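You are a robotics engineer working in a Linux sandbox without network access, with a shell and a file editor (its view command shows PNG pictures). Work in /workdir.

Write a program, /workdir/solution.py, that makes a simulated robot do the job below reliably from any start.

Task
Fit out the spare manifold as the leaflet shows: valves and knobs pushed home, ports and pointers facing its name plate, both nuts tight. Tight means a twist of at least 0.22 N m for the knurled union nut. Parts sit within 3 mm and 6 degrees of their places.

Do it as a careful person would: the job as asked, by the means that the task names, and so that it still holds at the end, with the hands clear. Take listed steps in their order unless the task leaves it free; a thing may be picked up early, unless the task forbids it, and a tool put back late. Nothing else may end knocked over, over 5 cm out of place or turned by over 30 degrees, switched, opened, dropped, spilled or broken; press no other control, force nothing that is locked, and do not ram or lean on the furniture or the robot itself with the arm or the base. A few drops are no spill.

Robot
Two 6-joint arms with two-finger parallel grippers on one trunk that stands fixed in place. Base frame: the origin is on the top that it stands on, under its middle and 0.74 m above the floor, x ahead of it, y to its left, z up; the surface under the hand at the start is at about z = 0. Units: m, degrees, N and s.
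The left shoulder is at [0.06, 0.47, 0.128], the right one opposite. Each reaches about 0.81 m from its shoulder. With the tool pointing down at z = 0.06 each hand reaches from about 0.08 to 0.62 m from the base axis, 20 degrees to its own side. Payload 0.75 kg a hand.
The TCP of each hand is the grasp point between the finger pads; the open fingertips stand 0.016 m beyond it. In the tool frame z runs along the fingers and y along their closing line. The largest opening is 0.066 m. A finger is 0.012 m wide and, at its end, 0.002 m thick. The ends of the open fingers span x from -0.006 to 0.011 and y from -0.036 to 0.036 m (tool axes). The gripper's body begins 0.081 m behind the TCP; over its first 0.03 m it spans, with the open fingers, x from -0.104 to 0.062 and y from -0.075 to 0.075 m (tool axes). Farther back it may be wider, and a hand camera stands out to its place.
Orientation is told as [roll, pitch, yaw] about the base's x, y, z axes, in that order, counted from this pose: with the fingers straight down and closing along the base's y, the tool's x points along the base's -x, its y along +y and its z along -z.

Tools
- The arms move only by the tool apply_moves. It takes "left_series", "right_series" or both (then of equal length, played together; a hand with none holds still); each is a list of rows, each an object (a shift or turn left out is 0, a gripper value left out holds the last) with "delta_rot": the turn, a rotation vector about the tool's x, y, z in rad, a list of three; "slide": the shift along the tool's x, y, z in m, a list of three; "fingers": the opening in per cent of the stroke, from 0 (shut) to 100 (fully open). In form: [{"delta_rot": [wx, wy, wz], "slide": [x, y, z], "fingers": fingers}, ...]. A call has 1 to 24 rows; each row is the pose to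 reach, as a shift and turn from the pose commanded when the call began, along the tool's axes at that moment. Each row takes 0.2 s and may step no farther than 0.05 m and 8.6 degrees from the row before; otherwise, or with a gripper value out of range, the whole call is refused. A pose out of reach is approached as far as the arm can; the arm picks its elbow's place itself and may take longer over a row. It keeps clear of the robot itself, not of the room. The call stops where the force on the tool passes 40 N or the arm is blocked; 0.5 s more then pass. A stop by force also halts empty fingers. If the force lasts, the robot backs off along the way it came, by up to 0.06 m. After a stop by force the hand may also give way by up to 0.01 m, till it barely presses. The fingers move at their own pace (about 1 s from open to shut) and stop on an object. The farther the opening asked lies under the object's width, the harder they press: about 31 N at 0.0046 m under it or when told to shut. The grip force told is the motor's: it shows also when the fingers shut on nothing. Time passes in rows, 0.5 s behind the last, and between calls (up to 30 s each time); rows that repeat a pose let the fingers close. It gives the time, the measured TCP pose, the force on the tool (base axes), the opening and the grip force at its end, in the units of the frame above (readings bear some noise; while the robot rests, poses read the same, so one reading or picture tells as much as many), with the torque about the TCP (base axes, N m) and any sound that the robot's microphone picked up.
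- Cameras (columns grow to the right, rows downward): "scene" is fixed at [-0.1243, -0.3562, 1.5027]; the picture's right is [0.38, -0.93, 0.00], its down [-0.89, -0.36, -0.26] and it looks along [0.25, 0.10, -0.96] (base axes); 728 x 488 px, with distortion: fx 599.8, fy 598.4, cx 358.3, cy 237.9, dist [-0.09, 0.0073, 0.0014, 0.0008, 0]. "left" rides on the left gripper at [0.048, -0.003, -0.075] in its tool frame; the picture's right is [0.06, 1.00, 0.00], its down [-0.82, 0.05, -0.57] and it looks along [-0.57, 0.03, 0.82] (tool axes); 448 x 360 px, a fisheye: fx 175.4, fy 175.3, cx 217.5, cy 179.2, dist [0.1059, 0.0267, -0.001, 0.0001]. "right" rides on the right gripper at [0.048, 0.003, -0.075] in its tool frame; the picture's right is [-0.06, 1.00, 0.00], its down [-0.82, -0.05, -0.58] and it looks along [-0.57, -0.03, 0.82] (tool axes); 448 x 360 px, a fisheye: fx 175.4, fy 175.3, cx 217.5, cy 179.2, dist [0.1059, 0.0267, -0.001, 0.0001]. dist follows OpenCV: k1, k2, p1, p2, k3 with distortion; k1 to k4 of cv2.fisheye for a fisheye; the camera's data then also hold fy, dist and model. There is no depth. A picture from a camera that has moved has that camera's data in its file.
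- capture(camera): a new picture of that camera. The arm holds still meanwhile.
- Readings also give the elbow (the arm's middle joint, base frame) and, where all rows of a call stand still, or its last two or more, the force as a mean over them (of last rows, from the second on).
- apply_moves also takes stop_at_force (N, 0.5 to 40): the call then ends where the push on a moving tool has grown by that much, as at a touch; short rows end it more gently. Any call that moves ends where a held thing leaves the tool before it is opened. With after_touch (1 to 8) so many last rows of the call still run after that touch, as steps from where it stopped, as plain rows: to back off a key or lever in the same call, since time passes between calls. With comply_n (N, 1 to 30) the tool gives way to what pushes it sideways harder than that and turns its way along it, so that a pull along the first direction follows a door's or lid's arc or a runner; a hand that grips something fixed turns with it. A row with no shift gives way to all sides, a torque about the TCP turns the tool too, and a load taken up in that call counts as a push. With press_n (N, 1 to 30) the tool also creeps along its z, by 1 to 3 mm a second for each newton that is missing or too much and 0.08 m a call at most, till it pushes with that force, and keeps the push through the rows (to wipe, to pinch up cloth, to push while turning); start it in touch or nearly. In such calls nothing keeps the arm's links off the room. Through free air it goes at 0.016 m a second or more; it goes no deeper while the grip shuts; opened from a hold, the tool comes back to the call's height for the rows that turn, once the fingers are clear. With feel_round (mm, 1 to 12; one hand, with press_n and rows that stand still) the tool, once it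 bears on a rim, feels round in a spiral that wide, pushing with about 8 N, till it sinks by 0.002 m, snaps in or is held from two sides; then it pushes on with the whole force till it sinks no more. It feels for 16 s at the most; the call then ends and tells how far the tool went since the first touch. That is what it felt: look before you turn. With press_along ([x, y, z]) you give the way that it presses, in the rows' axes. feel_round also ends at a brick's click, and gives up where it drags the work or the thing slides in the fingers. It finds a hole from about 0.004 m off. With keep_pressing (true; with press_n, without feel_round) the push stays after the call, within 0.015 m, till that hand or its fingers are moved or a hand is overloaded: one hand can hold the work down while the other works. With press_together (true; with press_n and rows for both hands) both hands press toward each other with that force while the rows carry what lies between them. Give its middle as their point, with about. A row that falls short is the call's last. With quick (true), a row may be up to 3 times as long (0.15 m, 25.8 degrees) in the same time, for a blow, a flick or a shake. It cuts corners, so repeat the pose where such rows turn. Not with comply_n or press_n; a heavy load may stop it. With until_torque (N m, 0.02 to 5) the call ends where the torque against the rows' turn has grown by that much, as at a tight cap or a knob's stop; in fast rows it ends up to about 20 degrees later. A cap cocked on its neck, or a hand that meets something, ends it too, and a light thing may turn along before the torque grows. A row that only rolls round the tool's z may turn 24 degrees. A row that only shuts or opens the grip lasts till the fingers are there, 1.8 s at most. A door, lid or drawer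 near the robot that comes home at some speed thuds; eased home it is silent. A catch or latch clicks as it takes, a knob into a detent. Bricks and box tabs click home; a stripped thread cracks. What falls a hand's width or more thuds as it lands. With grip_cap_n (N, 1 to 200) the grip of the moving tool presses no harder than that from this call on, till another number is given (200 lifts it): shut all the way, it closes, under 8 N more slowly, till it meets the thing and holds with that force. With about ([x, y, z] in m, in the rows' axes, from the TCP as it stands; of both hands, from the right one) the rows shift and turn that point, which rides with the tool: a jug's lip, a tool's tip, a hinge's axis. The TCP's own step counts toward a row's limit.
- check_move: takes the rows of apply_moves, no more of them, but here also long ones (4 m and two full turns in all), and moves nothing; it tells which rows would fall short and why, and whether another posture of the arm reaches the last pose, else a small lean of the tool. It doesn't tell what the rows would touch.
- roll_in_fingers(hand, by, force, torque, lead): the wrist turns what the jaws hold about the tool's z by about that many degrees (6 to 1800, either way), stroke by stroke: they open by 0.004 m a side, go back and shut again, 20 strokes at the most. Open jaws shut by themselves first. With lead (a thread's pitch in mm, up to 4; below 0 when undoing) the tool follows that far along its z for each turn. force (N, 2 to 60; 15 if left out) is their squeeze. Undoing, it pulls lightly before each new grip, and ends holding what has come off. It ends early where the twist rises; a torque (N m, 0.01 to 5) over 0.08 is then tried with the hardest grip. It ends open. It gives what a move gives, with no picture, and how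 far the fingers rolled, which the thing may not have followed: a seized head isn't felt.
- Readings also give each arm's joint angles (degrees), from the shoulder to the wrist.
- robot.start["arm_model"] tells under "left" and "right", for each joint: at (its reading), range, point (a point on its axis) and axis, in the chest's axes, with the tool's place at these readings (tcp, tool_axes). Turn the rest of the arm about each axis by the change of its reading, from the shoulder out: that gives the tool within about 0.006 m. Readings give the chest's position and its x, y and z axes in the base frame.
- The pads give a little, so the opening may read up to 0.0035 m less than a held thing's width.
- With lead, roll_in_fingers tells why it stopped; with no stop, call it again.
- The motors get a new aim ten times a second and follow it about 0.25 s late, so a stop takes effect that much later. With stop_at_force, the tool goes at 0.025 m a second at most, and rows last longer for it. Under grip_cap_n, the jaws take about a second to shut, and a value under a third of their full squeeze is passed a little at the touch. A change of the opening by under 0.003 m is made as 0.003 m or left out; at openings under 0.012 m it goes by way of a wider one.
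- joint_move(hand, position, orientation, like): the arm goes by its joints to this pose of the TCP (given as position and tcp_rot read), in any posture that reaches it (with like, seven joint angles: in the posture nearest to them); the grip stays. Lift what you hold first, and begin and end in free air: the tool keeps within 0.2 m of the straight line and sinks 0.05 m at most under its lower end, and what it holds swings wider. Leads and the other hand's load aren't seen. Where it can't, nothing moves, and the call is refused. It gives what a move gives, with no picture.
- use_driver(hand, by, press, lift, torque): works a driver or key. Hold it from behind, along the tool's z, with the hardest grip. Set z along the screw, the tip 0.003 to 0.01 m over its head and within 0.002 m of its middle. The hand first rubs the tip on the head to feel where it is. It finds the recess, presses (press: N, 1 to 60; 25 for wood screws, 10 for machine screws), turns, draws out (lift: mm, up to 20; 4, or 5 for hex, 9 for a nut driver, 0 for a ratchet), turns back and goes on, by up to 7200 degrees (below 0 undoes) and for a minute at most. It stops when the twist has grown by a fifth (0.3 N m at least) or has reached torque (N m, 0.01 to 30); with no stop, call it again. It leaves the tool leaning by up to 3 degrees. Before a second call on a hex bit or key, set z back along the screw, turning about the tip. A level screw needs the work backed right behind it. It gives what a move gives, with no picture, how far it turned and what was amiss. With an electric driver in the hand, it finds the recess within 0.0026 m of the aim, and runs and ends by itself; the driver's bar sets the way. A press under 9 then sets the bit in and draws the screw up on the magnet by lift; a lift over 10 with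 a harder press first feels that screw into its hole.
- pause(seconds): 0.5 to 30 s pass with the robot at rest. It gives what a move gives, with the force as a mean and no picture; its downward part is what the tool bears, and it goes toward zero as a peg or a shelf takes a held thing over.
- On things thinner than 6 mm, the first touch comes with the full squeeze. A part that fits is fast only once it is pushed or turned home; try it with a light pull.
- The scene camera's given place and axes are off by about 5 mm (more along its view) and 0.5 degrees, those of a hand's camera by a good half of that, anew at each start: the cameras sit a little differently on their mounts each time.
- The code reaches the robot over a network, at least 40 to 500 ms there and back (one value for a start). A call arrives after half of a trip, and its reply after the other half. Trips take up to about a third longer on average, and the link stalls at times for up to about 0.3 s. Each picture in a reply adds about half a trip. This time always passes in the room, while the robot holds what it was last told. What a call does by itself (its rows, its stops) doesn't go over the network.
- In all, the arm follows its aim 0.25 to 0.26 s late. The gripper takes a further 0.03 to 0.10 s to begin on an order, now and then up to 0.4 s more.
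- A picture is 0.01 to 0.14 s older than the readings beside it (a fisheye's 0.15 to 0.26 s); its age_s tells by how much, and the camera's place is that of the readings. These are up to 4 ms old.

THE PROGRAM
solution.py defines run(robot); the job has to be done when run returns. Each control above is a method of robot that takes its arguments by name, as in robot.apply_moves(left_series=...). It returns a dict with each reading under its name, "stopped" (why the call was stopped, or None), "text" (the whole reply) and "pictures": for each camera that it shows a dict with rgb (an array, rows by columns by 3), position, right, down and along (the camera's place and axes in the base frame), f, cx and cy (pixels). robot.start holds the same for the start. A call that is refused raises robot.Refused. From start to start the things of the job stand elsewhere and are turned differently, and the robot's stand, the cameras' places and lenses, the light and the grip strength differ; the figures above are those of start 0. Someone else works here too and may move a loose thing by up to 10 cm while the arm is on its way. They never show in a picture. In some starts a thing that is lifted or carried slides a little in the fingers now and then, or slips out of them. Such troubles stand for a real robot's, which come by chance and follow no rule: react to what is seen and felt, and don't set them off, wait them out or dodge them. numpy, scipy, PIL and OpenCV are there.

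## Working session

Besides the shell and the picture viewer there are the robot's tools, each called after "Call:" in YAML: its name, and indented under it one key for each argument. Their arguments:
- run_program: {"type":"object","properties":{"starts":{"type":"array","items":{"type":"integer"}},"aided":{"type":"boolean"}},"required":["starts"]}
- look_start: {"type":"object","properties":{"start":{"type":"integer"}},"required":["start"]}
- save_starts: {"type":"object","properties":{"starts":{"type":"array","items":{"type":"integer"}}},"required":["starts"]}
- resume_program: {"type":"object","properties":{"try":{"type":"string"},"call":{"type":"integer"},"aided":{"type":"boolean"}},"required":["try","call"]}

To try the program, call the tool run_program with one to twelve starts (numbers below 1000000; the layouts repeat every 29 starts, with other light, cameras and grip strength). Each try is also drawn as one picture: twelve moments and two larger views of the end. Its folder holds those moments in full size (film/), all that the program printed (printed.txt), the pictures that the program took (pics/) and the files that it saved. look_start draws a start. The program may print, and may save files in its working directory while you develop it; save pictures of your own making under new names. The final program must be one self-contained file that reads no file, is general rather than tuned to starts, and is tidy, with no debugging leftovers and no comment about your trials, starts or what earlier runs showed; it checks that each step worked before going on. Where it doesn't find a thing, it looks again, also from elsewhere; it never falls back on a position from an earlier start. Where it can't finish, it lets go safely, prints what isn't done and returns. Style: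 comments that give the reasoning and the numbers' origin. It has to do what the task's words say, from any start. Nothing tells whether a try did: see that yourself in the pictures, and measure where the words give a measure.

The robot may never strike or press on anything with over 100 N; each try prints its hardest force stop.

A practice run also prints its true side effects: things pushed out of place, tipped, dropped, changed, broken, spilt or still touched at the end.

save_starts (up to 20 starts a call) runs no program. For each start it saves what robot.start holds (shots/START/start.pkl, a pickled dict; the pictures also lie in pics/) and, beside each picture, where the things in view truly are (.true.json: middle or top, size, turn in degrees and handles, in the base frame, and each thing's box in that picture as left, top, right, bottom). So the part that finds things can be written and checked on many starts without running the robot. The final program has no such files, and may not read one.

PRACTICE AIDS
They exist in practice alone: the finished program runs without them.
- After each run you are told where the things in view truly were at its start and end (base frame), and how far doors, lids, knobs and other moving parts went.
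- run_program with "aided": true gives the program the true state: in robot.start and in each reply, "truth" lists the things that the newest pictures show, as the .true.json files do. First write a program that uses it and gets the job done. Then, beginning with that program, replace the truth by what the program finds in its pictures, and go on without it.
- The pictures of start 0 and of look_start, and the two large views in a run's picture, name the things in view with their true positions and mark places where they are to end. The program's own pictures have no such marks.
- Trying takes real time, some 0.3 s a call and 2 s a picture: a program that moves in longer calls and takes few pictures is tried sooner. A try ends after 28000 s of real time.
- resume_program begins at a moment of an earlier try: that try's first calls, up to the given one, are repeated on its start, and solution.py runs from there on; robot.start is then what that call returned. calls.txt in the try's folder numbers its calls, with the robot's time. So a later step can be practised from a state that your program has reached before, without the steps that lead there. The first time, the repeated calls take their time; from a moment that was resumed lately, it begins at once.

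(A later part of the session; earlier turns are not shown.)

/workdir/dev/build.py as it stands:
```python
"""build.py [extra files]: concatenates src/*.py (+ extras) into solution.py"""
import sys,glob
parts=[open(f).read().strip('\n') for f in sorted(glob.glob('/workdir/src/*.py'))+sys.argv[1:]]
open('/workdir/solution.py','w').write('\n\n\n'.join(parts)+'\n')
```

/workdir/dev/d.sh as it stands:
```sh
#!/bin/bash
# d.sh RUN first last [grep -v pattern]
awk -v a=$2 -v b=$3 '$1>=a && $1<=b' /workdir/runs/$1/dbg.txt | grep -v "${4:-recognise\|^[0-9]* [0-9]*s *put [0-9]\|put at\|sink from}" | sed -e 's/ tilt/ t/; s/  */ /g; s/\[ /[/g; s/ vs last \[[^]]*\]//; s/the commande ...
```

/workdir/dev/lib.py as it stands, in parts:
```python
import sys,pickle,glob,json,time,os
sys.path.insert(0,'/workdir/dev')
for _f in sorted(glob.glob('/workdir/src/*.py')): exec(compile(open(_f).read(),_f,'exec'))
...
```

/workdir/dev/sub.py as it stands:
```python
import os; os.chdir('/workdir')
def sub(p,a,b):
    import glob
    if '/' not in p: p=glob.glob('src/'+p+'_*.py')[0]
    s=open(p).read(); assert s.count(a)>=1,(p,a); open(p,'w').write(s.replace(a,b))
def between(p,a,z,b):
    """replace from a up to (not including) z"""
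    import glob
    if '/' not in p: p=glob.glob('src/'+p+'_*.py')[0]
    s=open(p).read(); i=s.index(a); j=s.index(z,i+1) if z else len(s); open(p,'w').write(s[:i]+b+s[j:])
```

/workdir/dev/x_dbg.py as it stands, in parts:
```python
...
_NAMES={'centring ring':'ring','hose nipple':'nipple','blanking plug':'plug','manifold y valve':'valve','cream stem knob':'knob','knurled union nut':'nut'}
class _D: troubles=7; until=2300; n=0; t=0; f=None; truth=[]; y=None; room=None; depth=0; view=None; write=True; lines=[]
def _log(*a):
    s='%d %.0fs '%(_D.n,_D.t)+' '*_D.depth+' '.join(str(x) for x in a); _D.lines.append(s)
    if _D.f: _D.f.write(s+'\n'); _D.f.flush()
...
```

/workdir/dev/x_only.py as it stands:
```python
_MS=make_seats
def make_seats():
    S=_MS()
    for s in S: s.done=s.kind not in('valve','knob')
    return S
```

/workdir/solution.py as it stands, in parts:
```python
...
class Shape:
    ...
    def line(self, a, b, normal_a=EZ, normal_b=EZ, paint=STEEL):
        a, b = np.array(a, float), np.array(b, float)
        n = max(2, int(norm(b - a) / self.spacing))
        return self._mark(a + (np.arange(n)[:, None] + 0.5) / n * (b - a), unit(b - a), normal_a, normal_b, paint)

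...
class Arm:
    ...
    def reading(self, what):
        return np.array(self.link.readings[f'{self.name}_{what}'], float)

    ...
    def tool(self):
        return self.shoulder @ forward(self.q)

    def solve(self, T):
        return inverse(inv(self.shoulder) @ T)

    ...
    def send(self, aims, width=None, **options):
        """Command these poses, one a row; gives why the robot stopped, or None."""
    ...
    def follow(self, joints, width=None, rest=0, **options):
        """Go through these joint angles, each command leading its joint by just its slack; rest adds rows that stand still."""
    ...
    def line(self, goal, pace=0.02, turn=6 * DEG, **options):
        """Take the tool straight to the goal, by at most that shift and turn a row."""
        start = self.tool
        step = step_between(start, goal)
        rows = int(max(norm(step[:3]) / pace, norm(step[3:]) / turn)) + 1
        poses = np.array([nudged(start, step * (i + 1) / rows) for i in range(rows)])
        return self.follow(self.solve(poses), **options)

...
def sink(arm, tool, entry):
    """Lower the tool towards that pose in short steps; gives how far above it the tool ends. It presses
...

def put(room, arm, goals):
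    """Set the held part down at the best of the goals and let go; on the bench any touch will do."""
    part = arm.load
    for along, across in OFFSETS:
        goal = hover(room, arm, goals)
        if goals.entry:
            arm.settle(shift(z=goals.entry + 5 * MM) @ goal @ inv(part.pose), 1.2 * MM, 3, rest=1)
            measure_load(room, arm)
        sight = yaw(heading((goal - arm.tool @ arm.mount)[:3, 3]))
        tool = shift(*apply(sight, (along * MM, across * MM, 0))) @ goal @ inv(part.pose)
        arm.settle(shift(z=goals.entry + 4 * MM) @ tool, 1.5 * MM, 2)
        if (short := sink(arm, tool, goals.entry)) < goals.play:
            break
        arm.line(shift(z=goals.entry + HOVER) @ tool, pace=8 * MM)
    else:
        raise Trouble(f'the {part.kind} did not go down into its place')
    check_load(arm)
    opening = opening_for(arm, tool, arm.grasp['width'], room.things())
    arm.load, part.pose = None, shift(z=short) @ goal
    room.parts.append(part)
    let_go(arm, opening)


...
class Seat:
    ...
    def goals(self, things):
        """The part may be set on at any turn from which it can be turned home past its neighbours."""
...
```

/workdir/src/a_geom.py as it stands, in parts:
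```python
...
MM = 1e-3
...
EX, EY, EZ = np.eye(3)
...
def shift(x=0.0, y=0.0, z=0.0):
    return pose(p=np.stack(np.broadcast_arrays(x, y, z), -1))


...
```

```bash
cd /workdir; cat > /tmp/e1.py <<'E'
import sys; sys.path.insert(0,'/workdir/dev')
from sub import *
sub('j','''def put(room, arm, goals):''','''def stir(arm, tool):
    """The bores of valves and knobs narrow at a ledge. Circle on it with a light push till the part drops in."""
    for radius in (2 * MM, 3.5 * MM):
        short = arm.tool[2, 3] - tool[2, 3]
        if short < 3 * MM:
            break
        angles = np.arange(17) * np.pi / 4
        arm.follow(arm.solve(shift(radius * np.cos(angles), radius * np.sin(angles), short - 3 * MM) @ tool))
        arm.line(shift(z=-0.5 * MM) @ tool, pace=4 * MM)
    return arm.tool[2, 3] - tool[2, 3]


def put(room, arm, goals):''')
sub('j','''        if (short := sink(arm, tool, goals.entry)) < goals.play:
            break
''','''        short = sink(arm, tool, goals.entry)
        if goals.entry and part.kind in ('valve', 'knob') and short < goals.entry - 3 * MM:
            short = stir(arm, tool)
        if short < goals.play:
            break
''')
E
python /tmp/e1.py
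cat > dev/x_stir.py <<'E'
_D.k=0
def _A(arm,tool,radius):
    short = arm.tool[2, 3] - tool[2, 3]
    angles = np.arange(17) * np.pi / 4
    arm.follow(arm.solve(shift(radius * np.cos(angles), radius * np.sin(angles), short - 3 * MM) @ tool))
    s1=(arm.tool-tool)[:3,3]*1e3
    arm.line(shift(z=-0.5 * MM) @ tool, pace=4 * MM)
    _log('STIR A',arm.load.kind,radius,'%.1f'%(short*1e3),s1,(arm.tool-tool)[:3,3]*1e3,'F',arm.reading('contact_force'))
def _B(arm,tool):
    short = arm.tool[2, 3] - tool[2, 3]
    down=arm.tool[:3,:3].T@-EZ
    arm.send([arm.aim]*3,press_n=8,feel_round=3,press_along=down.tolist())
    t=arm.link.readings['text']
    _log('STIR B',arm.load.kind,'%.1f'%(short*1e3),(arm.tool-tool)[:3,3]*1e3,'F',arm.reading('contact_force'),t[:300].replace('\n',' '))
def stir(arm,tool):
    sh=lambda:arm.tool[2, 3] - tool[2, 3]
    if sh()>3*MM:
        _D.k+=1
        A=[lambda:_A(arm,tool,.002),lambda:_A(arm,tool,.0035)]; B=[lambda:_B(arm,tool)]
        for f in (A+B if _D.k%3 else B+A):
            f()
            if sh()<3*MM: break
    return sh()
E
python dev/build.py dev/x_dbg.py dev/x_only.py dev/x_stir.py; sed -i 's/troubles=7; until=2300/troubles=12; until=2300/' solution.py; python -c "import solution"; sed -n 1,40p src/a_geom.py
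```

```text
import functools
import itertools

import cv2
import numpy as np

cv2.setNumThreads(1)

MM = 1e-3
DEG = np.pi / 180
EX, EY, EZ = np.eye(3)


# ---------------------------------------------------------------------------------------------
# Geometry. A pose is a 4 x 4 matrix; a step is a shift and a rotation vector, six numbers.
# ---------------------------------------------------------------------------------------------

def norm(v):
    return np.linalg.norm(v, axis=-1)


def unit(v):
    return v / np.maximum(norm(v), 1e-12)[..., None]


def rot(vector):
    """The rotation matrix of a rotation vector."""
    return cv2.Rodrigues(np.asarray(vector, float))[0]


def sine_vector(R):
    """The axis of a rotation times the sine of its angle."""
    return (R[..., [2, 0, 1], [1, 2, 0]] - R[..., [1, 2, 0], [2, 0, 1]]) / 2


def rotvec(R):
    """The rotation vector of a rotation matrix."""
    angle = np.arctan2(norm(sine_vector(R)), (np.trace(R) - 1) / 2)
    return unit(sine_vector(R)) * angle if angle < 3 else cv2.Rodrigues(np.array(R))[0].ravel()
```

Call:
run_program:
  starts: [30,31,32,33,36,67,52]
  aided: true

```text
start 30: the program ran to its end; ended at 438 s after 246 calls; force stops 0; side effects: none; picture: runs/023_start30/film.png
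truly, at the start (base frame, m): centring ring middle [0.446, 0.125, 0.006], turned -123.0 degrees; hose nipple middle [0.441, 0.386, 0.02], turned -38.0 degrees; centring ring middle [0.064, 0.143, 0.006], turned 67.0 degrees; blanking plug middle [0.432, 0.041, 0.02], turned -124.0 degrees; manifold y valve middle [0.389, -0.082, 0.015], turned 146.0 degrees; cream stem knob middle [0.205, 0.059, 0.012], turned 136.0 degrees; manifold y valve middle [0.354, -0.39, 0.021], turned 106.0 degrees; cream stem knob middle [0.229, 0.202, 0.013], turned 89.0 degrees; manifold y valve middle [0.226, -0.063, 0.018], turned 167.0 degrees; cream stem knob middle [0.303, 0.257, 0.019], turned -29.0 degrees; manifold y valve middle [0.339, -0.248, 0.021], turned 0.0 degrees; cream stem knob middle [0.191, 0.314, 0.012], turned 177.0 degrees; knurled union nut middle [0.081, 0.287, 0.013], turned 98.0 degrees; knurled union nut middle [0.376, 0.112, 0.013], turned 132.0 degrees; fittings board middle [0.335, 0.27, 0.015], turned -90.0 degrees; new cartridge middle [0.275, 0.4, 0.028], turned -90.0 degrees
truly, at the end (base frame, m): centring ring middle [0.446, 0.125, 0.006], turned -123.0 degrees; hose nipple middle [0.441, 0.386, 0.02], turned -38.0 degrees; centring ring middle [0.064, 0.143, 0.006], turned 67.0 degrees; blanking plug middle [0.432, 0.041, 0.02], turned -124.0 degrees; manifold y valve middle [0.261, 0.013, 0.105], turned -90.0 degrees; cream stem knob middle [0.205, 0.059, 0.012], turned 136.0 degrees; manifold y valve middle [0.261, -0.052, 0.106], turned -90.0 degrees; cream stem knob middle [0.229, 0.202, 0.013], turned 89.0 degrees; manifold y valve middle [0.226, -0.063, 0.018], turned 167.0 degrees; cream stem knob middle [0.303, 0.257, 0.019], turned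 -29.0 degrees; manifold y valve middle [0.261, 0.076, 0.105], turned -90.0 degrees; cream stem knob middle [0.191, 0.314, 0.012], turned 177.0 degrees; knurled union nut middle [0.081, 0.287, 0.013], turned 98.0 degrees; knurled union nut middle [0.376, 0.112, 0.013], turned 132.0 degrees; black thumb nut middle [0.285, 0.506, 0.124], turned -90.0 degrees; red clamp bar middle [0.285, 0.55, 0.109], turned -90.0 degrees
lf.robot, name)(**arguments)
                    ~~~~~~~~~~~~~~~~~~~~~~~~~^^^^^^^^^^^^^
  File "solution.py", line 2236, in f
    if len(_said)>=_D.troubles or _D.t>_D.until: raise SystemError('capped')
                                                 ^^^^^^^^^^^^^^^^^^^^^^^^^^^
SystemError: capped

11 troubles; valve 4: no hand can take the valve and set it down; t 437 cpu 35 s, 269 MB

start 31: the program ran to its end; ended at 779 s after 500 calls; force stops 0; side effects: none; picture: runs/023_start31/film.png
truly, at the start (base frame, m): centring ring middle [0.155, 0.042, 0.006], turned -135.0 degrees; hose nipple middle [0.373, 0.006, 0.02], turned -116.0 degrees; centring ring middle [0.261, 0.165, 0.012], turned 131.0 degrees; blanking plug middle [0.203, -0.032, 0.02], turned 79.0 degrees; manifold y valve middle [0.37, -0.557, 0.015], turned 155.0 degrees; cream stem knob middle [0.484, 0.048, 0.012], turned -39.0 degrees; manifold y valve middle [0.253, -0.521, 0.016], turned -109.0 degrees; cream stem knob middle [0.355, -0.149, 0.015], turned 73.0 degrees; manifold y valve middle [0.451, -0.175, 0.015], turned 139.0 degrees; cream stem knob middle [0.38, -0.066, 0.012], turned -73.0 degrees; manifold y valve middle [0.433, -0.41, 0.018], turned 11.0 degrees; cream stem knob middle [0.13, -0.163, 0.013], turned -113.0 degrees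; knurled union nut middle [0.4, 0.29, 0.013], turned 142.0 degrees; knurled union nut middle [0.128, -0.043, 0.013], turned 88.0 degrees; valve board middle [0.304, -0.416, 0.011], turned -88.0 degrees; fittings board middle [0.346, 0.167, 0.015], turned -90.0 degrees
truly, at the end (base frame, m): centring ring middle [0.155, 0.042, 0.006], turned -135.0 degrees; hose nipple middle [0.373, 0.006, 0.02], turned -116.0 degrees; centring ring middle [0.261, 0.165, 0.012], turned 131.0 degrees; blanking plug middle [0.203, -0.032, 0.02], turned 79.0 degrees; manifold y valve middle [0.261, -0.152, 0.105], turned -90.0 degrees; cream stem knob middle [0.274, -0.024, 0.143], turned -91.0 degrees; manifold y valve middle [0.261, -0.025, 0.105], turned -88.0 degrees; cream stem knob middle [0.274, -0.216, 0.143], turned -91.0 degrees; manifold y valve middle [0.261, -0.216, 0.105], turned -91.0 degrees; cream stem knob middle [0.274, -0.152, 0.143], turned -89.0 degrees; manifold y valve middle [0.261, -0.088, 0.105], turned -90.0 degrees; cream stem knob middle [0.274, -0.088, 0.143], turned -91.0 degrees; knurled union nut middle [0.4, 0.29, 0.013], turned 142.0 degrees; knurled union nut middle [0.128, -0.043, 0.013], turned 88.0 degrees; black thumb nut middle [0.285, 0.494, 0.124], turned -90.0 degrees; black thumb nut middle [0.285, 0.406, 0.124], turned -90.0 degrees
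2 troubles; The manifold is fitted out.; t 779 cpu 60 s, 298 MB

start 32: the program ran to its end; ended at 718 s after 510 calls; force stops 0; side effects: none; picture: runs/023_start32/film.png
truly, at the start (base frame, m): centring ring middle [0.402, 0.186, 0.006], turned 111.0 degrees; hose nipple middle [0.456, -0.064, 0.02], turned -111.0 degrees; centring ring middle [0.465, 0.219, 0.006], turned -112.0 degrees; blanking plug middle [0.078, 0.091, 0.02], turned -159.0 degrees; manifold y valve middle [0.477, -0.388, 0.015], turned 64.0 degrees; cream stem knob middle [0.412, -0.078, 0.012], turned 6.0 degrees; manifold y valve middle [0.148, -0.225, 0.015], turned 108.0 degrees; cream stem knob middle [0.18, -0.033, 0.012], turned 53.0 degrees; manifold y valve middle [0.156, -0.596, 0.015], turned -74.0 degrees; cream stem knob middle [0.223, 0.087, 0.018], turned 170.0 degrees; manifold y valve middle [0.394, -0.259, 0.015], turned 91.0 degrees; cream stem knob middle [0.306, 0.091, 0.018], turned -134.0 degrees; knurled union nut middle [0.387, -0.012, 0.016], turned -95.0 degrees; knurled union nut middle [0.437, -0.178, 0.013], turned -52.0 degrees; black thumb nut middle [0.285, 0.306, 0.124], turned -90.0 degrees; fittings board middle [0.335, 0.07, 0.015], turned -90.0 degrees
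truly, at the end (base frame, m): centring ring middle [0.402, 0.186, 0.006], turned 111.0 degrees; hose nipple middle [0.456, -0.064, 0.02], turned -111.0 degrees; centring ring middle [0.465, 0.219, 0.006], turned -112.0 degrees; blanking plug middle [0.078, 0.091, 0.02], turned -159.0 degrees; manifold y valve middle [0.261, -0.252, 0.105], turned -90.0 degrees; cream stem knob middle [0.274, -0.124, 0.143], turned -89.0 degrees; manifold y valve middle [0.261, -0.124, 0.105], turned -89.0 degrees; cream stem knob middle [0.274, -0.187, 0.143], turned -90.0 degrees; manifold y valve middle [0.261, -0.316, 0.105], turned -91.0 degrees; cream stem knob middle [0.274, -0.251, 0.143], turned -91.0 degrees; manifold y valve middle [0.261, -0.188, 0.105], turned -90.0 degrees; cream stem knob middle [0.274, -0.316, 0.143], turned -90.0 degrees; knurled union nut middle [0.387, -0.012, 0.016], turned -95.0 degrees; knurled union nut middle [0.437, -0.178, 0.013], turned -52.0 degrees; black thumb nut middle [0.285, 0.394, 0.124], turned -90.0 degrees; red clamp bar middle [0.285, 0.35, 0.109], turned -90.0 degrees
0 troubles; The manifold is fitted out.; t 718 cpu 51 s, 314 MB

start 33: the program ran to its end; ended at 903 s after 507 calls; force stops 1, the hardest at 40 N; side effects: none; picture: runs/023_start33/film.png
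truly, at the start (base frame, m): centring ring middle [0.383, 0.153, 0.006], turned -52.0 degrees; hose nipple middle [0.579, 0.262, 0.02], turned 98.0 degrees; centring ring middle [0.298, 0.269, 0.012], turned 50.0 degrees; blanking plug middle [0.06, 0.203, 0.02], turned -105.0 degrees; manifold y valve middle [0.208, -0.353, 0.018], turned 169.0 degrees; cream stem knob middle [0.362, 0.398, 0.012], turned 30.0 degrees; manifold y valve middle [0.346, -0.275, 0.021], turned -102.0 degrees; cream stem knob middle [0.366, -0.024, 0.012], turned -94.0 degrees; manifold y valve middle [0.295, -0.463, 0.015], turned 154.0 degrees; cream stem knob middle [0.443, 0.051, 0.012], turned -41.0 degrees; manifold y valve middle [0.205, -0.105, 0.016], turned 174.0 degrees; cream stem knob middle [0.177, 0.146, 0.012], turned -53.0 degrees; knurled union nut middle [0.23, 0.001, 0.017], turned -28.0 degrees; knurled union nut middle [0.449, 0.154, 0.013], turned 41.0 degrees; fittings board middle [0.335, 0.27, 0.015], turned -90.0 degrees; new cartridge middle [0.275, 0.4, 0.028], turned -90.0 degrees
truly, at the end (base frame, m): centring ring middle [0.383, 0.153, 0.006], turned -52.0 degrees; hose nipple middle [0.579, 0.262, 0.02], turned 98.0 degrees; centring ring middle [0.298, 0.269, 0.012], turned 50.0 degrees; blanking plug middle [0.06, 0.203, 0.02], turned -105.0 degrees; manifold y valve middle [0.261, -0.052, 0.105], turned -90.0 degrees; cream stem knob middle [0.274, 0.076, 0.143], turned -90.0 degrees; manifold y valve middle [0.261, -0.116, 0.105], turned -91.0 degrees; cream stem knob middle [0.274, -0.116, 0.143], turned -90.0 degrees; manifold y valve middle [0.261, 0.076, 0.105], turned -91.0 degrees; cream stem knob middle [0.274, -0.052, 0.143],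 turned -89.0 degrees; manifold y valve middle [0.261, 0.012, 0.105], turned -88.0 degrees; cream stem knob middle [0.273, 0.012, 0.143], turned -87.0 degrees; knurled union nut middle [0.23, 0.001, 0.017], turned -28.0 degrees; knurled union nut middle [0.449, 0.154, 0.013], turned 41.0 degrees; black thumb nut middle [0.285, 0.506, 0.124], turned -90.0 degrees; red clamp bar middle [0.285, 0.55, 0.109], turned -90.0 degrees
1 troubles; The manifold is fitted out.; t 902 cpu 39 s, 255 MB

start 36: the program ran to its end; ended at 804 s after 507 calls; force stops 0; side effects: none; picture: runs/023_start36/film.png
truly, at the start (base frame, m): centring ring middle [0.369, -0.038, 0.006], turned -166.0 degrees; hose nipple middle [0.156, 0.053, 0.02], turned -61.0 degrees; centring ring middle [0.152, 0.291, 0.006], turned -79.0 degrees; blanking plug middle [0.103, 0.074, 0.02], turned 51.0 degrees; manifold y valve middle [0.112, -0.046, 0.015], turned -97.0 degrees; cream stem knob middle [0.427, 0.37, 0.012], turned 11.0 degrees; manifold y valve middle [0.366, -0.434, 0.021], turned -118.0 degrees; cream stem knob middle [0.367, -0.09, 0.012], turned 43.0 degrees; manifold y valve middle [0.424, -0.26, 0.02], turned 53.0 degrees; cream stem knob middle [0.444, -0.051, 0.012], turned -90.0 degrees; manifold y valve middle [0.127, -0.186, 0.015], turned 0.0 degrees; cream stem knob middle [0.456, 0.192, 0.012], turned -143.0 degrees; knurled union nut middle [0.608, 0.245, 0.013], turned -24.0 degrees; knurled union nut middle [0.457, 0.084, 0.013], turned -159.0 degrees; valve board middle [0.386, -0.363, 0.011], turned -72.0 degrees; fittings board middle [0.339, 0.282, 0.015], turned -90.0 degrees
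truly, at the end (base frame, m): centring ring middle [0.369, -0.038, 0.006], turned -166.0 degrees; hose nipple middle [0.156, 0.053, 0.02], turned -61.0 degrees; centring ring middle [0.152, 0.291, 0.006], turned -79.0 degrees; blanking plug middle [0.103, 0.074, 0.02], turned 51.0 degrees; manifold y valve middle [0.261, -0.117, 0.105], turned -87.0 degrees; cream stem knob middle [0.273, 0.076, 0.143], turned -90.0 degrees; manifold y valve middle [0.261, 0.012, 0.105], turned -90.0 degrees; cream stem knob middle [0.274, -0.053, 0.143], turned -88.0 degrees; manifold y valve middle [0.261, 0.077, 0.105], turned -93.0 degrees; cream stem knob middle [0.274, -0.116, 0.143], turned -90.0 degrees; manifold y valve middle [0.261, -0.052, 0.105], turned -90.0 degrees; cream stem knob middle [0.273, 0.012, 0.143], turned -90.0 degrees; knurled union nut middle [0.608, 0.245, 0.013], turned -24.0 degrees; knurled union nut middle [0.457, 0.084, 0.013], turned -159.0 degrees; black thumb nut middle [0.285, 0.506, 0.124], turned -90.0 degrees; red clamp bar middle [0.285, 0.55, 0.109], turned -90.0 degrees
1 troubles; The manifold is fitted out.; t 804 cpu 48 s, 258 MB

start 67: the program ran to its end; ended at 849 s after 580 calls; force stops 2, the hardest at 40 N; side effects: none; picture: runs/023_start67/film.png
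truly, at the start (base frame, m): centring ring middle [0.437, 0.365, 0.006], turned -17.0 degrees; hose nipple middle [0.196, 0.243, 0.023], turned 82.0 degrees; centring ring middle [0.423, 0.023, 0.006], turned -76.0 degrees; blanking plug middle [0.198, 0.01, 0.02], turned 110.0 degrees; manifold y valve middle [0.106, -0.061, 0.015], turned 118.0 degrees; cream stem knob middle [0.075, 0.214, 0.012], turned -55.0 degrees; manifold y valve middle [0.108, -0.255, 0.015], turned -113.0 degrees; cream stem knob middle [0.488, 0.288, 0.02], turned 41.0 degrees; manifold y valve middle [0.416, -0.09, 0.015], turned 154.0 degrees; cream stem knob middle [0.108, 0.32, 0.012], turned -5.0 degrees; manifold y valve middle [0.32, -0.458, 0.019], turned -114.0 degrees; cream stem knob middle [0.08, 0.065, 0.013], turned 68.0 degrees; knurled union nut middle [0.443, 0.155, 0.013], turned 89.0 degrees; knurled union nut middle [0.336, 0.001, 0.016], turned -62.0 degrees; fittings board middle [0.335, 0.27, 0.015], turned -90.0 degrees; black thumb nut middle [0.285, 0.506, 0.124], turned -90.0 degrees
truly, at the end (base frame, m): centring ring middle [0.437, 0.365, 0.006], turned -17.0 degrees; hose nipple middle [0.196, 0.243, 0.023], turned 82.0 degrees; centring ring middle [0.423, 0.023, 0.006], turned -76.0 degrees; blanking plug middle [0.198, 0.01, 0.02], turned 110.0 degrees; manifold y valve middle [0.261, 0.076, 0.105], turned -91.0 degrees; cream stem knob middle [0.274, 0.012, 0.143], turned -89.0 degrees; manifold y valve middle [0.261, -0.116, 0.105], turned -90.0 degrees; cream stem knob middle [0.274, -0.053, 0.143], turned -89.0 degrees; manifold y valve middle [0.261, 0.012, 0.105], turned -91.0 degrees; cream stem knob middle [0.273, 0.075, 0.143], turned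 -90.0 degrees; manifold y valve middle [0.261, -0.052, 0.105], turned -90.0 degrees; cream stem knob middle [0.274, -0.116, 0.143], turned -91.0 degrees; knurled union nut middle [0.443, 0.155, 0.013], turned 89.0 degrees; knurled union nut middle [0.336, 0.001, 0.016], turned -62.0 degrees; black thumb nut middle [0.285, 0.506, 0.124], turned -90.0 degrees; red clamp bar middle [0.285, 0.55, 0.109], turned -90.0 degrees
2 troubles; The manifold is fitted out.; t 849 cpu 50 s, 322 MB

start 52: the program ran to its end; ended at 744 s after 495 calls; force stops 0; side effects: none; picture: runs/023_start52/film.png
truly, at the start (base frame, m): centring ring middle [0.091, 0.165, 0.006], turned -157.0 degrees; hose nipple middle [0.609, 0.183, 0.02], turned -131.0 degrees; centring ring middle [0.123, 0.068, 0.006], turned 53.0 degrees; blanking plug middle [0.478, 0.082, 0.02], turned -28.0 degrees; manifold y valve middle [0.412, -0.253, 0.015], turned -92.0 degrees; cream stem knob middle [0.202, 0.153, 0.02], turned -146.0 degrees; manifold y valve middle [0.255, -0.492, 0.02], turned -13.0 degrees; cream stem knob middle [0.505, 0.226, 0.012], turned -156.0 degrees; manifold y valve middle [0.425, -0.13, 0.015], turned -27.0 degrees; cream stem knob middle [0.415, -0.022, 0.012], turned -177.0 degrees; manifold y valve middle [0.31, -0.354, 0.02], turned 148.0 degrees; cream stem knob middle [0.367, 0.093, 0.012], turned -36.0 degrees; knurled union nut middle [0.147, 0.347, 0.013], turned -174.0 degrees; knurled union nut middle [0.416, 0.051, 0.013], turned 9.0 degrees; fittings board middle [0.333, 0.226, 0.015], turned -90.0 degrees; new cartridge middle [0.275, 0.35, 0.028], turned -90.0 degrees
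truly, at the end (base frame, m): centring ring middle [0.091, 0.165, 0.006], turned -157.0 degrees; hose nipple middle [0.609, 0.183, 0.02], turned -131.0 degrees; centring ring middle [0.123, 0.068, 0.006], turned 53.0 degrees; blanking plug middle [0.478, 0.082, 0.02], turned -28.0 degrees; manifold y valve middle [0.261, -0.038, 0.105], turned -90.0 degrees; cream stem knob middle [0.274, 0.026, 0.143], turned -89.0 degrees; manifold y valve middle [0.261, -0.166, 0.105], turned -91.0 degrees; cream stem knob middle [0.274, -0.038, 0.143], turned -90.0 degrees; manifold y valve middle [0.261, 0.026, 0.105], turned -89.0 degrees; cream stem knob middle [0.274, -0.102, 0.143], turned -89.0 degrees; manifold y valve middle [0.261, -0.103, 0.105], turned -87.0 degrees; cream stem knob middle [0.274, -0.166, 0.143], turned -90.0 degrees; knurled union nut middle [0.147, 0.347, 0.013], turned -174.0 degrees; knurled union nut middle [0.416, 0.051, 0.013], turned 9.0 degrees; black thumb nut middle [0.285, 0.456, 0.124], turned -90.0 degrees; black thumb nut middle [0.285, 0.544, 0.124], turned -90.0 degrees
0 troubles; The manifold is fitted out.; t 744 cpu 42 s, 274 MB
```

```bash
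cd /workdir; for r in runs/023_*; do echo == $r; grep -E "PRINT|STIR|STOPPED" $r/dbg.txt | sed 's/  */ /g' | cut -c1-230 | uniq -f2 ; done
```

```text
== runs/023_start30
78 157s STIR A valve 0.002 7.6 [0.3 0.1 7.3] [0.3 0.5 6.9] F [-0.6 -4.9 10.8]
80 163s STIR A valve 0.0035 6.9 [0.2 0.5 7.1] [0.4 0.2 5.6] F [ 2.1 -2.2 8.3]
81 166s STOPPED stopped in row 3 (right hand): it sank and bears again, or is held from two sides; the commanded pose is now the measured one
81 166s STIR B valve 5.6 [0.4 0.3 0. ] F [-1.5 -2.6 0.1] t: 165.5 left_position: [0.2892, 0.476, 0.3081] left_tcp_rot: [2.3, 1.1, -1.0] left_contact_force: [0.8, 0.1, 0.9] left_mean force: [0.23, -0.18, -0.02] left_ft_torque: [0.0
129 256s STIR A valve 0.002 6.5 [0.3 0.3 7.2] [0.5 0. 6.4] F [-0.5 -4.5 9.6]
131 261s STIR A valve 0.0035 6.4 [ 0.1 -0.1 3.4] [-0.1 -0.1 1.1] F [-0.6 -9.3 6.6]
190 361s STOPPED stopped in row 3 (right hand): it sank and bears again, or is held from two sides; the commanded pose is now the measured one
190 361s STIR B valve 5.7 [-0.3 0.5 -0.1] F [-0.2 -1.6 1. ] t: 361.2 left_position: [0.2888, 0.4766, 0.3029] left_tcp_rot: [2.4, 2.3, -1.1] left_contact_force: [-2.3, 0.2, -2.8] left_mean force: [2.47, 0.03, 0.25] left_ft_torque: 
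224 414s PRINT valve 4: no hand can take the valve and set it down
== runs/023_start31
62 114s PRINT valve 1: the valve sits in the fingers so that it cannot be set down there
92 168s STIR A valve 0.002 5.9 [0. 1.1 3.8] [-0.4 1. 3. ] F [3. 5.4 7. ]
94 173s STIR A valve 0.0035 3.0 [-0.1 1.1 0.7] [-0.1 1.1 0.7] F [ 4.6 10.5 1.8]
222 368s PRINT valve 4: a valve was not where it had been seen
296 478s STIR A knob 0.002 5.0 [0.5 0.6 5.3] [-0.2 0.5 0.7] F [3. 3.8 6.9]
500 779s PRINT The manifold is fitted out.
== runs/023_start32
510 718s PRINT The manifold is fitted out.
== runs/023_start33
136 264s STIR A valve 0.002 6.1 [0.6 0.2 2. ] [0.5 0. 1. ] F [-1. -8.9 8. ]
337 615s STIR A knob 0.002 5.6 [-0.1 -1.1 2.2] [-0.2 -0.9 1.8] F [ 0.7 -3.3 6. ]
365 670s STOPPED stopped in row 8 (left hand): the force on the tool passed its limit at 40 N (the readings are from after the stop); the commanded pose is now the measured one
370 677s PRINT knob 2: the knob 2 did not go home
401 728s STOPPED stopped in row 3 (left hand): it sank and bears again, or is held from two sides; the commanded pose is now the measured one
401 728s STIR B knob 6.0 [ 0.2 0.1 -0.5] F [0.1 0.8 0.2] t: 727.5 left_position: [0.2816, -0.0511, 0.1578] left_tcp_rot: [-8.2, -74.2, -136.7] left_contact_force: [0.1, 0.8, 0.2] left_mean force: [2.87, -1.11, 8.53] left_ft_torque
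507 902s PRINT The manifold is fitted out.
== runs/023_start36
79 136s STIR A valve 0.002 6.2 [0.5 0.1 5.2] [0.5 0.1 4.5] F [ 1.6 -1.2 9.2]
81 141s STIR A valve 0.0035 4.5 [0.5 0.3 4.8] [0.6 0.4 4.4] F [ 4. -0.8 11. ]
82 147s STOPPED stopped in row 3 (right hand): it sank and bears again, or is held from two sides; the commanded pose is now the measured one
82 147s STIR B valve 4.4 [ 0.6 -0.4 -2.7] F [-0.8 -0.8 0.6] t: 146.7 left_position: [0.2989, 0.4665, 0.3073] left_tcp_rot: [-2.4, -1.8, 0.2] left_contact_force: [0.6, 0.4, 0.3] left_mean force: [0.69, -0.04, 0.09] left_ft_torque: 
130 224s STIR A valve 0.002 6.1 [1.7 0.2 1.9] [1.8 0. 1.8] F [2.9 4.9 5.3]
177 301s PRINT valve 3: a valve was not where it had been seen
305 506s STOPPED stopped in row 3 (left hand): it sank and bears again, or is held from two sides; the commanded pose is now the measured one
305 506s STIR B knob 4.4 [-1.6 0.4 -7.6] F [-5.1 3.3 -2.7] t: 505.8 left_position: [0.2953, 0.0839, 0.1631] left_tcp_rot: [143.8, -86.9, 86.4] left_contact_force: [-5.1, 3.3, -2.7] left_mean force: [-0.25, 1.55, 11.71] left_ft_tor
362 595s STIR A knob 0.002 5.0 [ 0.6 -0.2 6.7] [0.2 0.5 0.7] F [-5.2 6.4 4.1]
455 732s STIR A knob 0.002 4.1 [ 0.6 -0.3 1.1] [0.5 0.2 0.9] F [2.5 1.6 6.3]
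507 804s PRINT The manifold is fitted out.
== runs/023_start52
77 120s STIR A valve 0.002 5.3 [0.8 0.1 0.1] [ 0.8 -0. 0.1] F [2.6 1.1 3.4]
273 409s STIR A knob 0.002 5.8 [ 0.4 -0.5 2.9] [ 0. -0.4 1.5] F [ 1.7 -1. 6.9]
315 472s STOPPED stopped in row 3 (left hand): it sank and bears again, or is held from two sides; the commanded pose is now the measured one
315 472s STIR B knob 5.9 [ 0. -1. -0.2] F [0.2 0.1 0.3] t: 472.4 left_position: [0.2823, -0.0313, 0.1645] left_tcp_rot: [-4.0, -59.8, -101.4] left_contact_force: [0.2, 0.1, 0.3] left_mean force: [1.84, -0.78, 8.92] left_ft_torque:
375 563s STIR A knob 0.002 6.8 [-0.5 -0.5 7.6] [-0.1 0. 3.9] F [ 3.3 -2.9 6.3]
377 568s STIR A knob 0.0035 3.9 [ 0.8 -0.9 1.6] [-0. 1. 1.4] F [ 10.2 -14.2 -1.8]
495 744s PRINT The manifold is fitted out.
== runs/023_start67
75 130s STIR A valve 0.002 6.7 [ 0.7 -0.2 6.7] [0.8 0.1 6.6] F [ -3.5 -18.7 8.1]
77 135s STIR A valve 0.0035 6.6 [0.8 0. 7.4] [ 0.9 -0.2 5.8] F [-1.7 -7.7 9. ]
78 137s STOPPED stopped in row 3 (right hand): it sank and bears again, or is held from two sides; the commanded pose is now the measured one
78 137s STIR B valve 5.8 [ 0.9 -0.2 -0.3] F [-0.8 1.4 1.9] t: 136.9 left_position: [0.2952, 0.4609, 0.3074] left_tcp_rot: [-2.3, -1.0, -4.3] left_contact_force: [-0.5, -1.0, 0.9] left_mean force: [0.8, 0.17, 0.15] left_ft_torque: 
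139 229s STIR A valve 0.002 6.7 [0.5 0.3 7.5] [0.5 0.2 6.1] F [ -1.2 -11.6 11. ]
141 234s STIR A valve 0.0035 6.1 [0.1 0.3 0.9] [0.1 0.1 0.9] F [ 0.6 -8.2 6.1]
194 315s STOPPED stopped in row 3 (right hand): it sank and bears again, or is held from two sides; the commanded pose is now the measured one
194 315s STIR B valve 6.1 [ 0.1 -0.2 -0. ] F [-3.1 -2. 1. ] t: 315.0 left_position: [0.2954, 0.4596, 0.3053] left_tcp_rot: [-2.1, -0.7, -3.9] left_contact_force: [-2.2, -0.3, -1.7] left_mean force: [2.83, -0.89, 0.64] left_ft_torq
333 499s STOPPED stopped in row 7 (left hand): the force on the tool passed its limit at 40 N (the readings are from after the stop); the commanded pose is now the measured one
340 507s PRINT knob 1: the knob 1 did not go home
399 587s STOPPED stopped in row 5 (left hand): the force on the tool passed its limit at 40 N (the readings are from after the stop); the commanded pose is now the measured one
404 593s PRINT knob 2: the knob 2 did not go home
580 849s PRINT The manifold is fitted out.
```

```bash
cd /workdir; W=170 bash dev/d.sh 023_start30 0 226 'recognise\|put [0-9]\|sink from\|held\|closed in\|STIR\|press\|above' | grep -v "^[0-9]* *last look" | head -60; W=170 bash dev/d.sh 023_start33 355 385; W=170 bash dev/d.sh 023_start67 325 350;  W=170 bash dev/d.sh 023_start67 392 415
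```

```text
54 search done; missing [] cpu 15
54 valve[109. -62.5 14.2] t90 hd146 s1.45(e0.80) err[-0. -0.5 -0.8] tt90 ty146
54 valve[74.3 -370.9 19.4] t90 hd106 s1.40(e0.82) err[0.3 -0.9 -1.6] tt90 ty106
54 valve[59.4 -228.4 20.2] t90 hd0 s1.30(e0.72) err[0.4 -0.4 -0.8] tt90 ty0
54 valve[-53.6 -43.3 16.2] t89 hd-13 s1.33(e0.70) err[0.4 -0.3 -1.8] tt90 ty167
54 nut[-200.2 307. 11.9] t1 hd0 s1.37(e0.71) err[-1.2 -0. -1.1] tt0 ty98
54 nut[95.6 132.3 11.8] t0 hd0 s1.51(e0.77) err[-0.4 0.3 -1.2] tt0 ty132
54 knob[-51.3 221.1 12.9] t90 hd90 s1.10(e0.43) err[-0.3 -0.9 -0.1] tt90 ty89
54 knob[-75.4 78.9 11.4] t91 hd135 s1.16(e0.46) err[-0.4 -0.1 -0.6] tt90 ty136
54 knob[-87.9 334.2 10.8] t90 hd177 s1.14(e0.45) err[1.1 0.2 -1.2] tt90 ty177
54 knob[22.5 277.4 18. ] t91 hd-30 s1.34(e0.49) err[-0.5 0.4 -1. ] tt90 ty-29
54 plug[151.6 60.8 18.6] t0 hd-0 s1.44(e0.77) err[-0.4 -0.2 -1.4] tt0 ty-124
54 ring[-215.8 161. 8.4] t1 hd0 s1.05(e0.68) err[0.2 -2. 2.4] tt0 ty67
54 ring[166.3 145. 6.5] t0 hd0 s1.27(e0.77) err[0.3 0. 0.5] tt0 ty-123
54 nipple[160.5 406. 18.8] t2 hd-0 s1.09(e0.51) err[-0.5 0. -1.2] tt0 ty-38
54 == bring valve 1
56 take right valve[58.8 -228.4 20.5] t89 hd1 s1.30(e0.72) err[-0.2 -0.4 -0.5] tt90 ty0 band [0. 0. 14.] lean 60 cost 1.1 toolz [0.2 0.5 -0.8]
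76 sunk [0.5 0.1 7.6] F [-7.7 -15. 8.7] w28.4
83 anchor moved [0. -0.7 -0.9] in 1.0 s
88 examine valve 1 z73.9 xy [-0.1 0.6] valve[-19.2 96.8 112.8] t1 hd-179 s1.39(e0.75) axerr[-0.2 1. -0.2] tt1 dh1 2
88 == fasten valve 1 turned 0.6 False
98 HEARD snap
101 anchor moved [-0.2 0.1 0.5] in 1.5 s
103 examine valve 1 z66.0 xy [0. -0.2] valve[-19. 96.3 104.9] t1 hd-179 s1.24(e0.67) axerr[-0. 0.5 -0.1] tt1 dh1 2
103 == fasten valve 1 turned 0.8 True
103 == bring valve 2
106 take right valve[109.4 -62.3 14.1] t90 hd147 s1.45(e0.80) err[0.4 -0.3 -0.9] tt90 ty146 band [0. 0. 14.] lean 75 cost 0.3 toolz [-0.1 -0.2 -1. ]
127 sunk [0.3 0.2 6.5] F [-1.8 -12.8 10. ] w29.0
138 examine valve 2 z74.4 xy [-0. 0.1] valve[-10.1 47.7 113.5] t1 hd121 s1.42(e0.75) axerr[-0.2 -0.4 -0.5] tt1 dh-1 2
138 == fasten valve 2 turned -58.6 False
152 examine valve 2 z74.5 xy [0.1 0. ] valve[-18.5 32.2 113.5] t0 hd-180 s1.47(e0.78) axerr[0.5 0.3 -0.5] tt0 dh0 2
152 == fasten valve 2 turned 0.3 False
161 HEARD snap
164 anchor moved [-0.1 -0. 1.7] in 1.5 s
166 examine valve 2 z66.0 xy [0. -0.4] valve[-18.1 32.5 105.3] t2 hd-180 s1.34(e0.73) axerr[0.9 -0.4 0.3] tt1 dh0 2
166 == fasten valve 2 turned 0.3 True
166 == bring valve 3
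170 take right valve[73.5 -371.9 19.8] t90 hd106 s1.40(e0.82) err[-0.5 -0.9 -1.2] tt90 ty106 band [0. 0. 14.] lean 60 cost 0.6 toolz [-0.5 0.1 -0.8]
189 sunk [-0.3 0.2 5.7] F [-12.6 -13. 7.7] w28.4
192 anchor moved [0.1 -0.2 -0.3] in 1.0 s
196 examine valve 3 z73.4 xy [-0.3 0.5] valve[-13.8 -44.9 112.3] t0 hd-136 s1.37(e0.73) axerr[-0.9 0.2 0.3] tt0 dh0 2
196 == fasten valve 3 turned 44.3 False
207 examine valve 3 z73.4 xy [0. 0.1] valve[-18.7 -32.3 112.4] t1 hd-180 s1.34(e0.70) axerr[0.3 -0.2 -0.6] tt0 dh0 2
207 == fasten valve 3 turned 0.1 False
216 HEARD snap
219 anchor moved [0.3 0.5 0.2] in 1.5 s
221 examine valve 3 z66.9 xy [-0.1 0.4] valve[-18.9 -32.2 105.9] t1 hd-180 s1.28(e0.67) axerr[0.1 -0.2 -0.1] tt1 dh0 2
221 == fasten valve 3 turned 0.0 True
221 == bring valve 4
224 PRINT valve 4: no hand can take the valve and set it down
224 == bring valve 4
226 PRINT valve 4: no hand can take the valve and set it down
226 == bring valve 4
356 examine knob 2 z153.8 xy [0.7 -0.5] knob[-4.7 31.5 152.1] t1 hd180 s2.10(e0.73) axerr[0.3 -0.4 0.1] tt0 dh1 2
356 == fasten knob 2 turned -0.3 False
358 above left q [-64.8 35.9 33.6 -0.1 110.4 129.6]
362 press 12 [-5.3 32.5 184.3] F [6.3 -14.1 17.6] w0.0
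363 press 18 [-6.1 32. 183.6] F [4. -11.1 24.2] w0.0
364 press 24 [-6.1 30.3 182.7] F [3. -9.8 32.2] w0.0
365 STOPPED stopped in row 8 (left hand): the force on the tool passed its limit at 40 N (the readings are from after the stop); 
365 press 30 [-5.8 30.1 182.4] F [-4.7 11. -4.9] w0.0
368 anchor moved [0. -0. 1.1] in 1.8 s
370 examine knob 2 z148.2 xy [0.3 -2. ] knob[-5.2 29.8 146.6] t1 hd-177 s2.11(e0.73) axerr[0.8 -0.2 0.6] tt2 dh-0 2
370 PRINT knob 2: the knob 2 did not go home
370 == fasten knob 2 turned 2.9 False
372 above left q [-64.8 35.8 34.9 0.1 109.5 129.7]
375 HEARD snap
375 press 12 [-3.9 33.1 178.4] F [5.4 -13.5 17.1] w0.0
378 anchor moved [0.7 -1.1 -6.4] in 1.6 s
380 examine knob 2 z144.4 xy [0.3 -1.4] knob[-5.2 30.2 143. ] t1 hd-176 s1.98(e0.73) axerr[0.8 -0.8 -0. ] tt1 dh-0 2
380 == fasten knob 2 turned 3.7 True
380 == bring knob 3
382 take left knob[163.7 71.5 12. ] t90 hd-41 s1.21(e0.48) err[0.7 0.5 0. ] tt90 ty-41 band [0. 0. 7.] lean 75 cost 1.3 toolz [0.2 0.2 -1. ]
384 last look knob[164.1 70.8 10.2] t90 hd-41 s1.82(e0.67) err[1.1 -0.2 -1.8] tt90 ty-41
325 above left q [-60.1 20. 60.7 -0.5 99.8 119.2]
330 press 12 [-3. 93. 185.2] F [5.8 -10.8 18.3] w0.0
331 press 18 [-3.3 92.2 184.8] F [4.2 -7.7 25.3] w0.0
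332 press 24 [-3.4 91. 184.4] F [5. -8.5 31.6] w0.0
333 STOPPED stopped in row 7 (left hand): the force on the tool passed its limit at 40 N (the readings are from after the stop); 
333 press 30 [-3.1 89.3 184.9] F [3.6 -4.2 5.7] w0.2
336 anchor moved [-0.3 0.2 1.2] in 0.9 s
340 examine knob 1 z151.2 xy [0.1 -2.5] knob[-5.4 93.5 149.6] t1 hd-180 s2.11(e0.73) axerr[0.6 -0.5 -0.4] tt2 dh0 3
340 PRINT knob 1: the knob 1 did not go home
340 == fasten knob 1 turned 0.4 False
342 above left q [-60. 18.7 62.8 -0.2 98.3 119.1]
347 press 12 [-4. 95. 183.7] F [5.5 -9.6 17.8] w0.0
348 HEARD snap
348 press 18 [-4.4 95.6 178.5] F [2.7 -3.1 19.3] w0.0
393 above left q [-63.6 36.2 32.9 -0. 111. 130.7]
396 press 12 [-5.3 31.1 184. ] F [8. -15.9 18.8] w0.0
397 press 18 [-5.8 30.1 183.4] F [5.1 -11.1 25.8] w0.0
398 press 24 [-5.8 29.1 182.7] F [6.4 -11.8 33.1] w0.0
399 STOPPED stopped in row 5 (left hand): the force on the tool passed its limit at 40 N (the readings are from after the stop); 
399 press 30 [-5.5 28.4 183.7] F [0.2 0.2 0.6] w0.2
402 anchor moved [-0.3 0.5 0.4] in 1.0 s
404 examine knob 2 z149.3 xy [-0.2 -1.1] knob[-5.7 30.8 147.8] t0 hd-179 s2.10(e0.73) axerr[0.3 -0.3 -0.2] tt1 dh-1 2
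404 PRINT knob 2: the knob 2 did not go home
404 == fasten knob 2 turned 1.2 False
406 above left q [-63.6 36.1 34.1 -0.1 110.2 130.4]
410 press 12 [-4.5 33.3 183.7] F [6.5 -13. 18.2] w0.0
411 HEARD snap
411 press 18 [-4.5 33.4 178.3] F [4.4 -9.1 26.7] w0.0
414 anchor moved [0.2 -0.1 1. ] in 1.0 s
```

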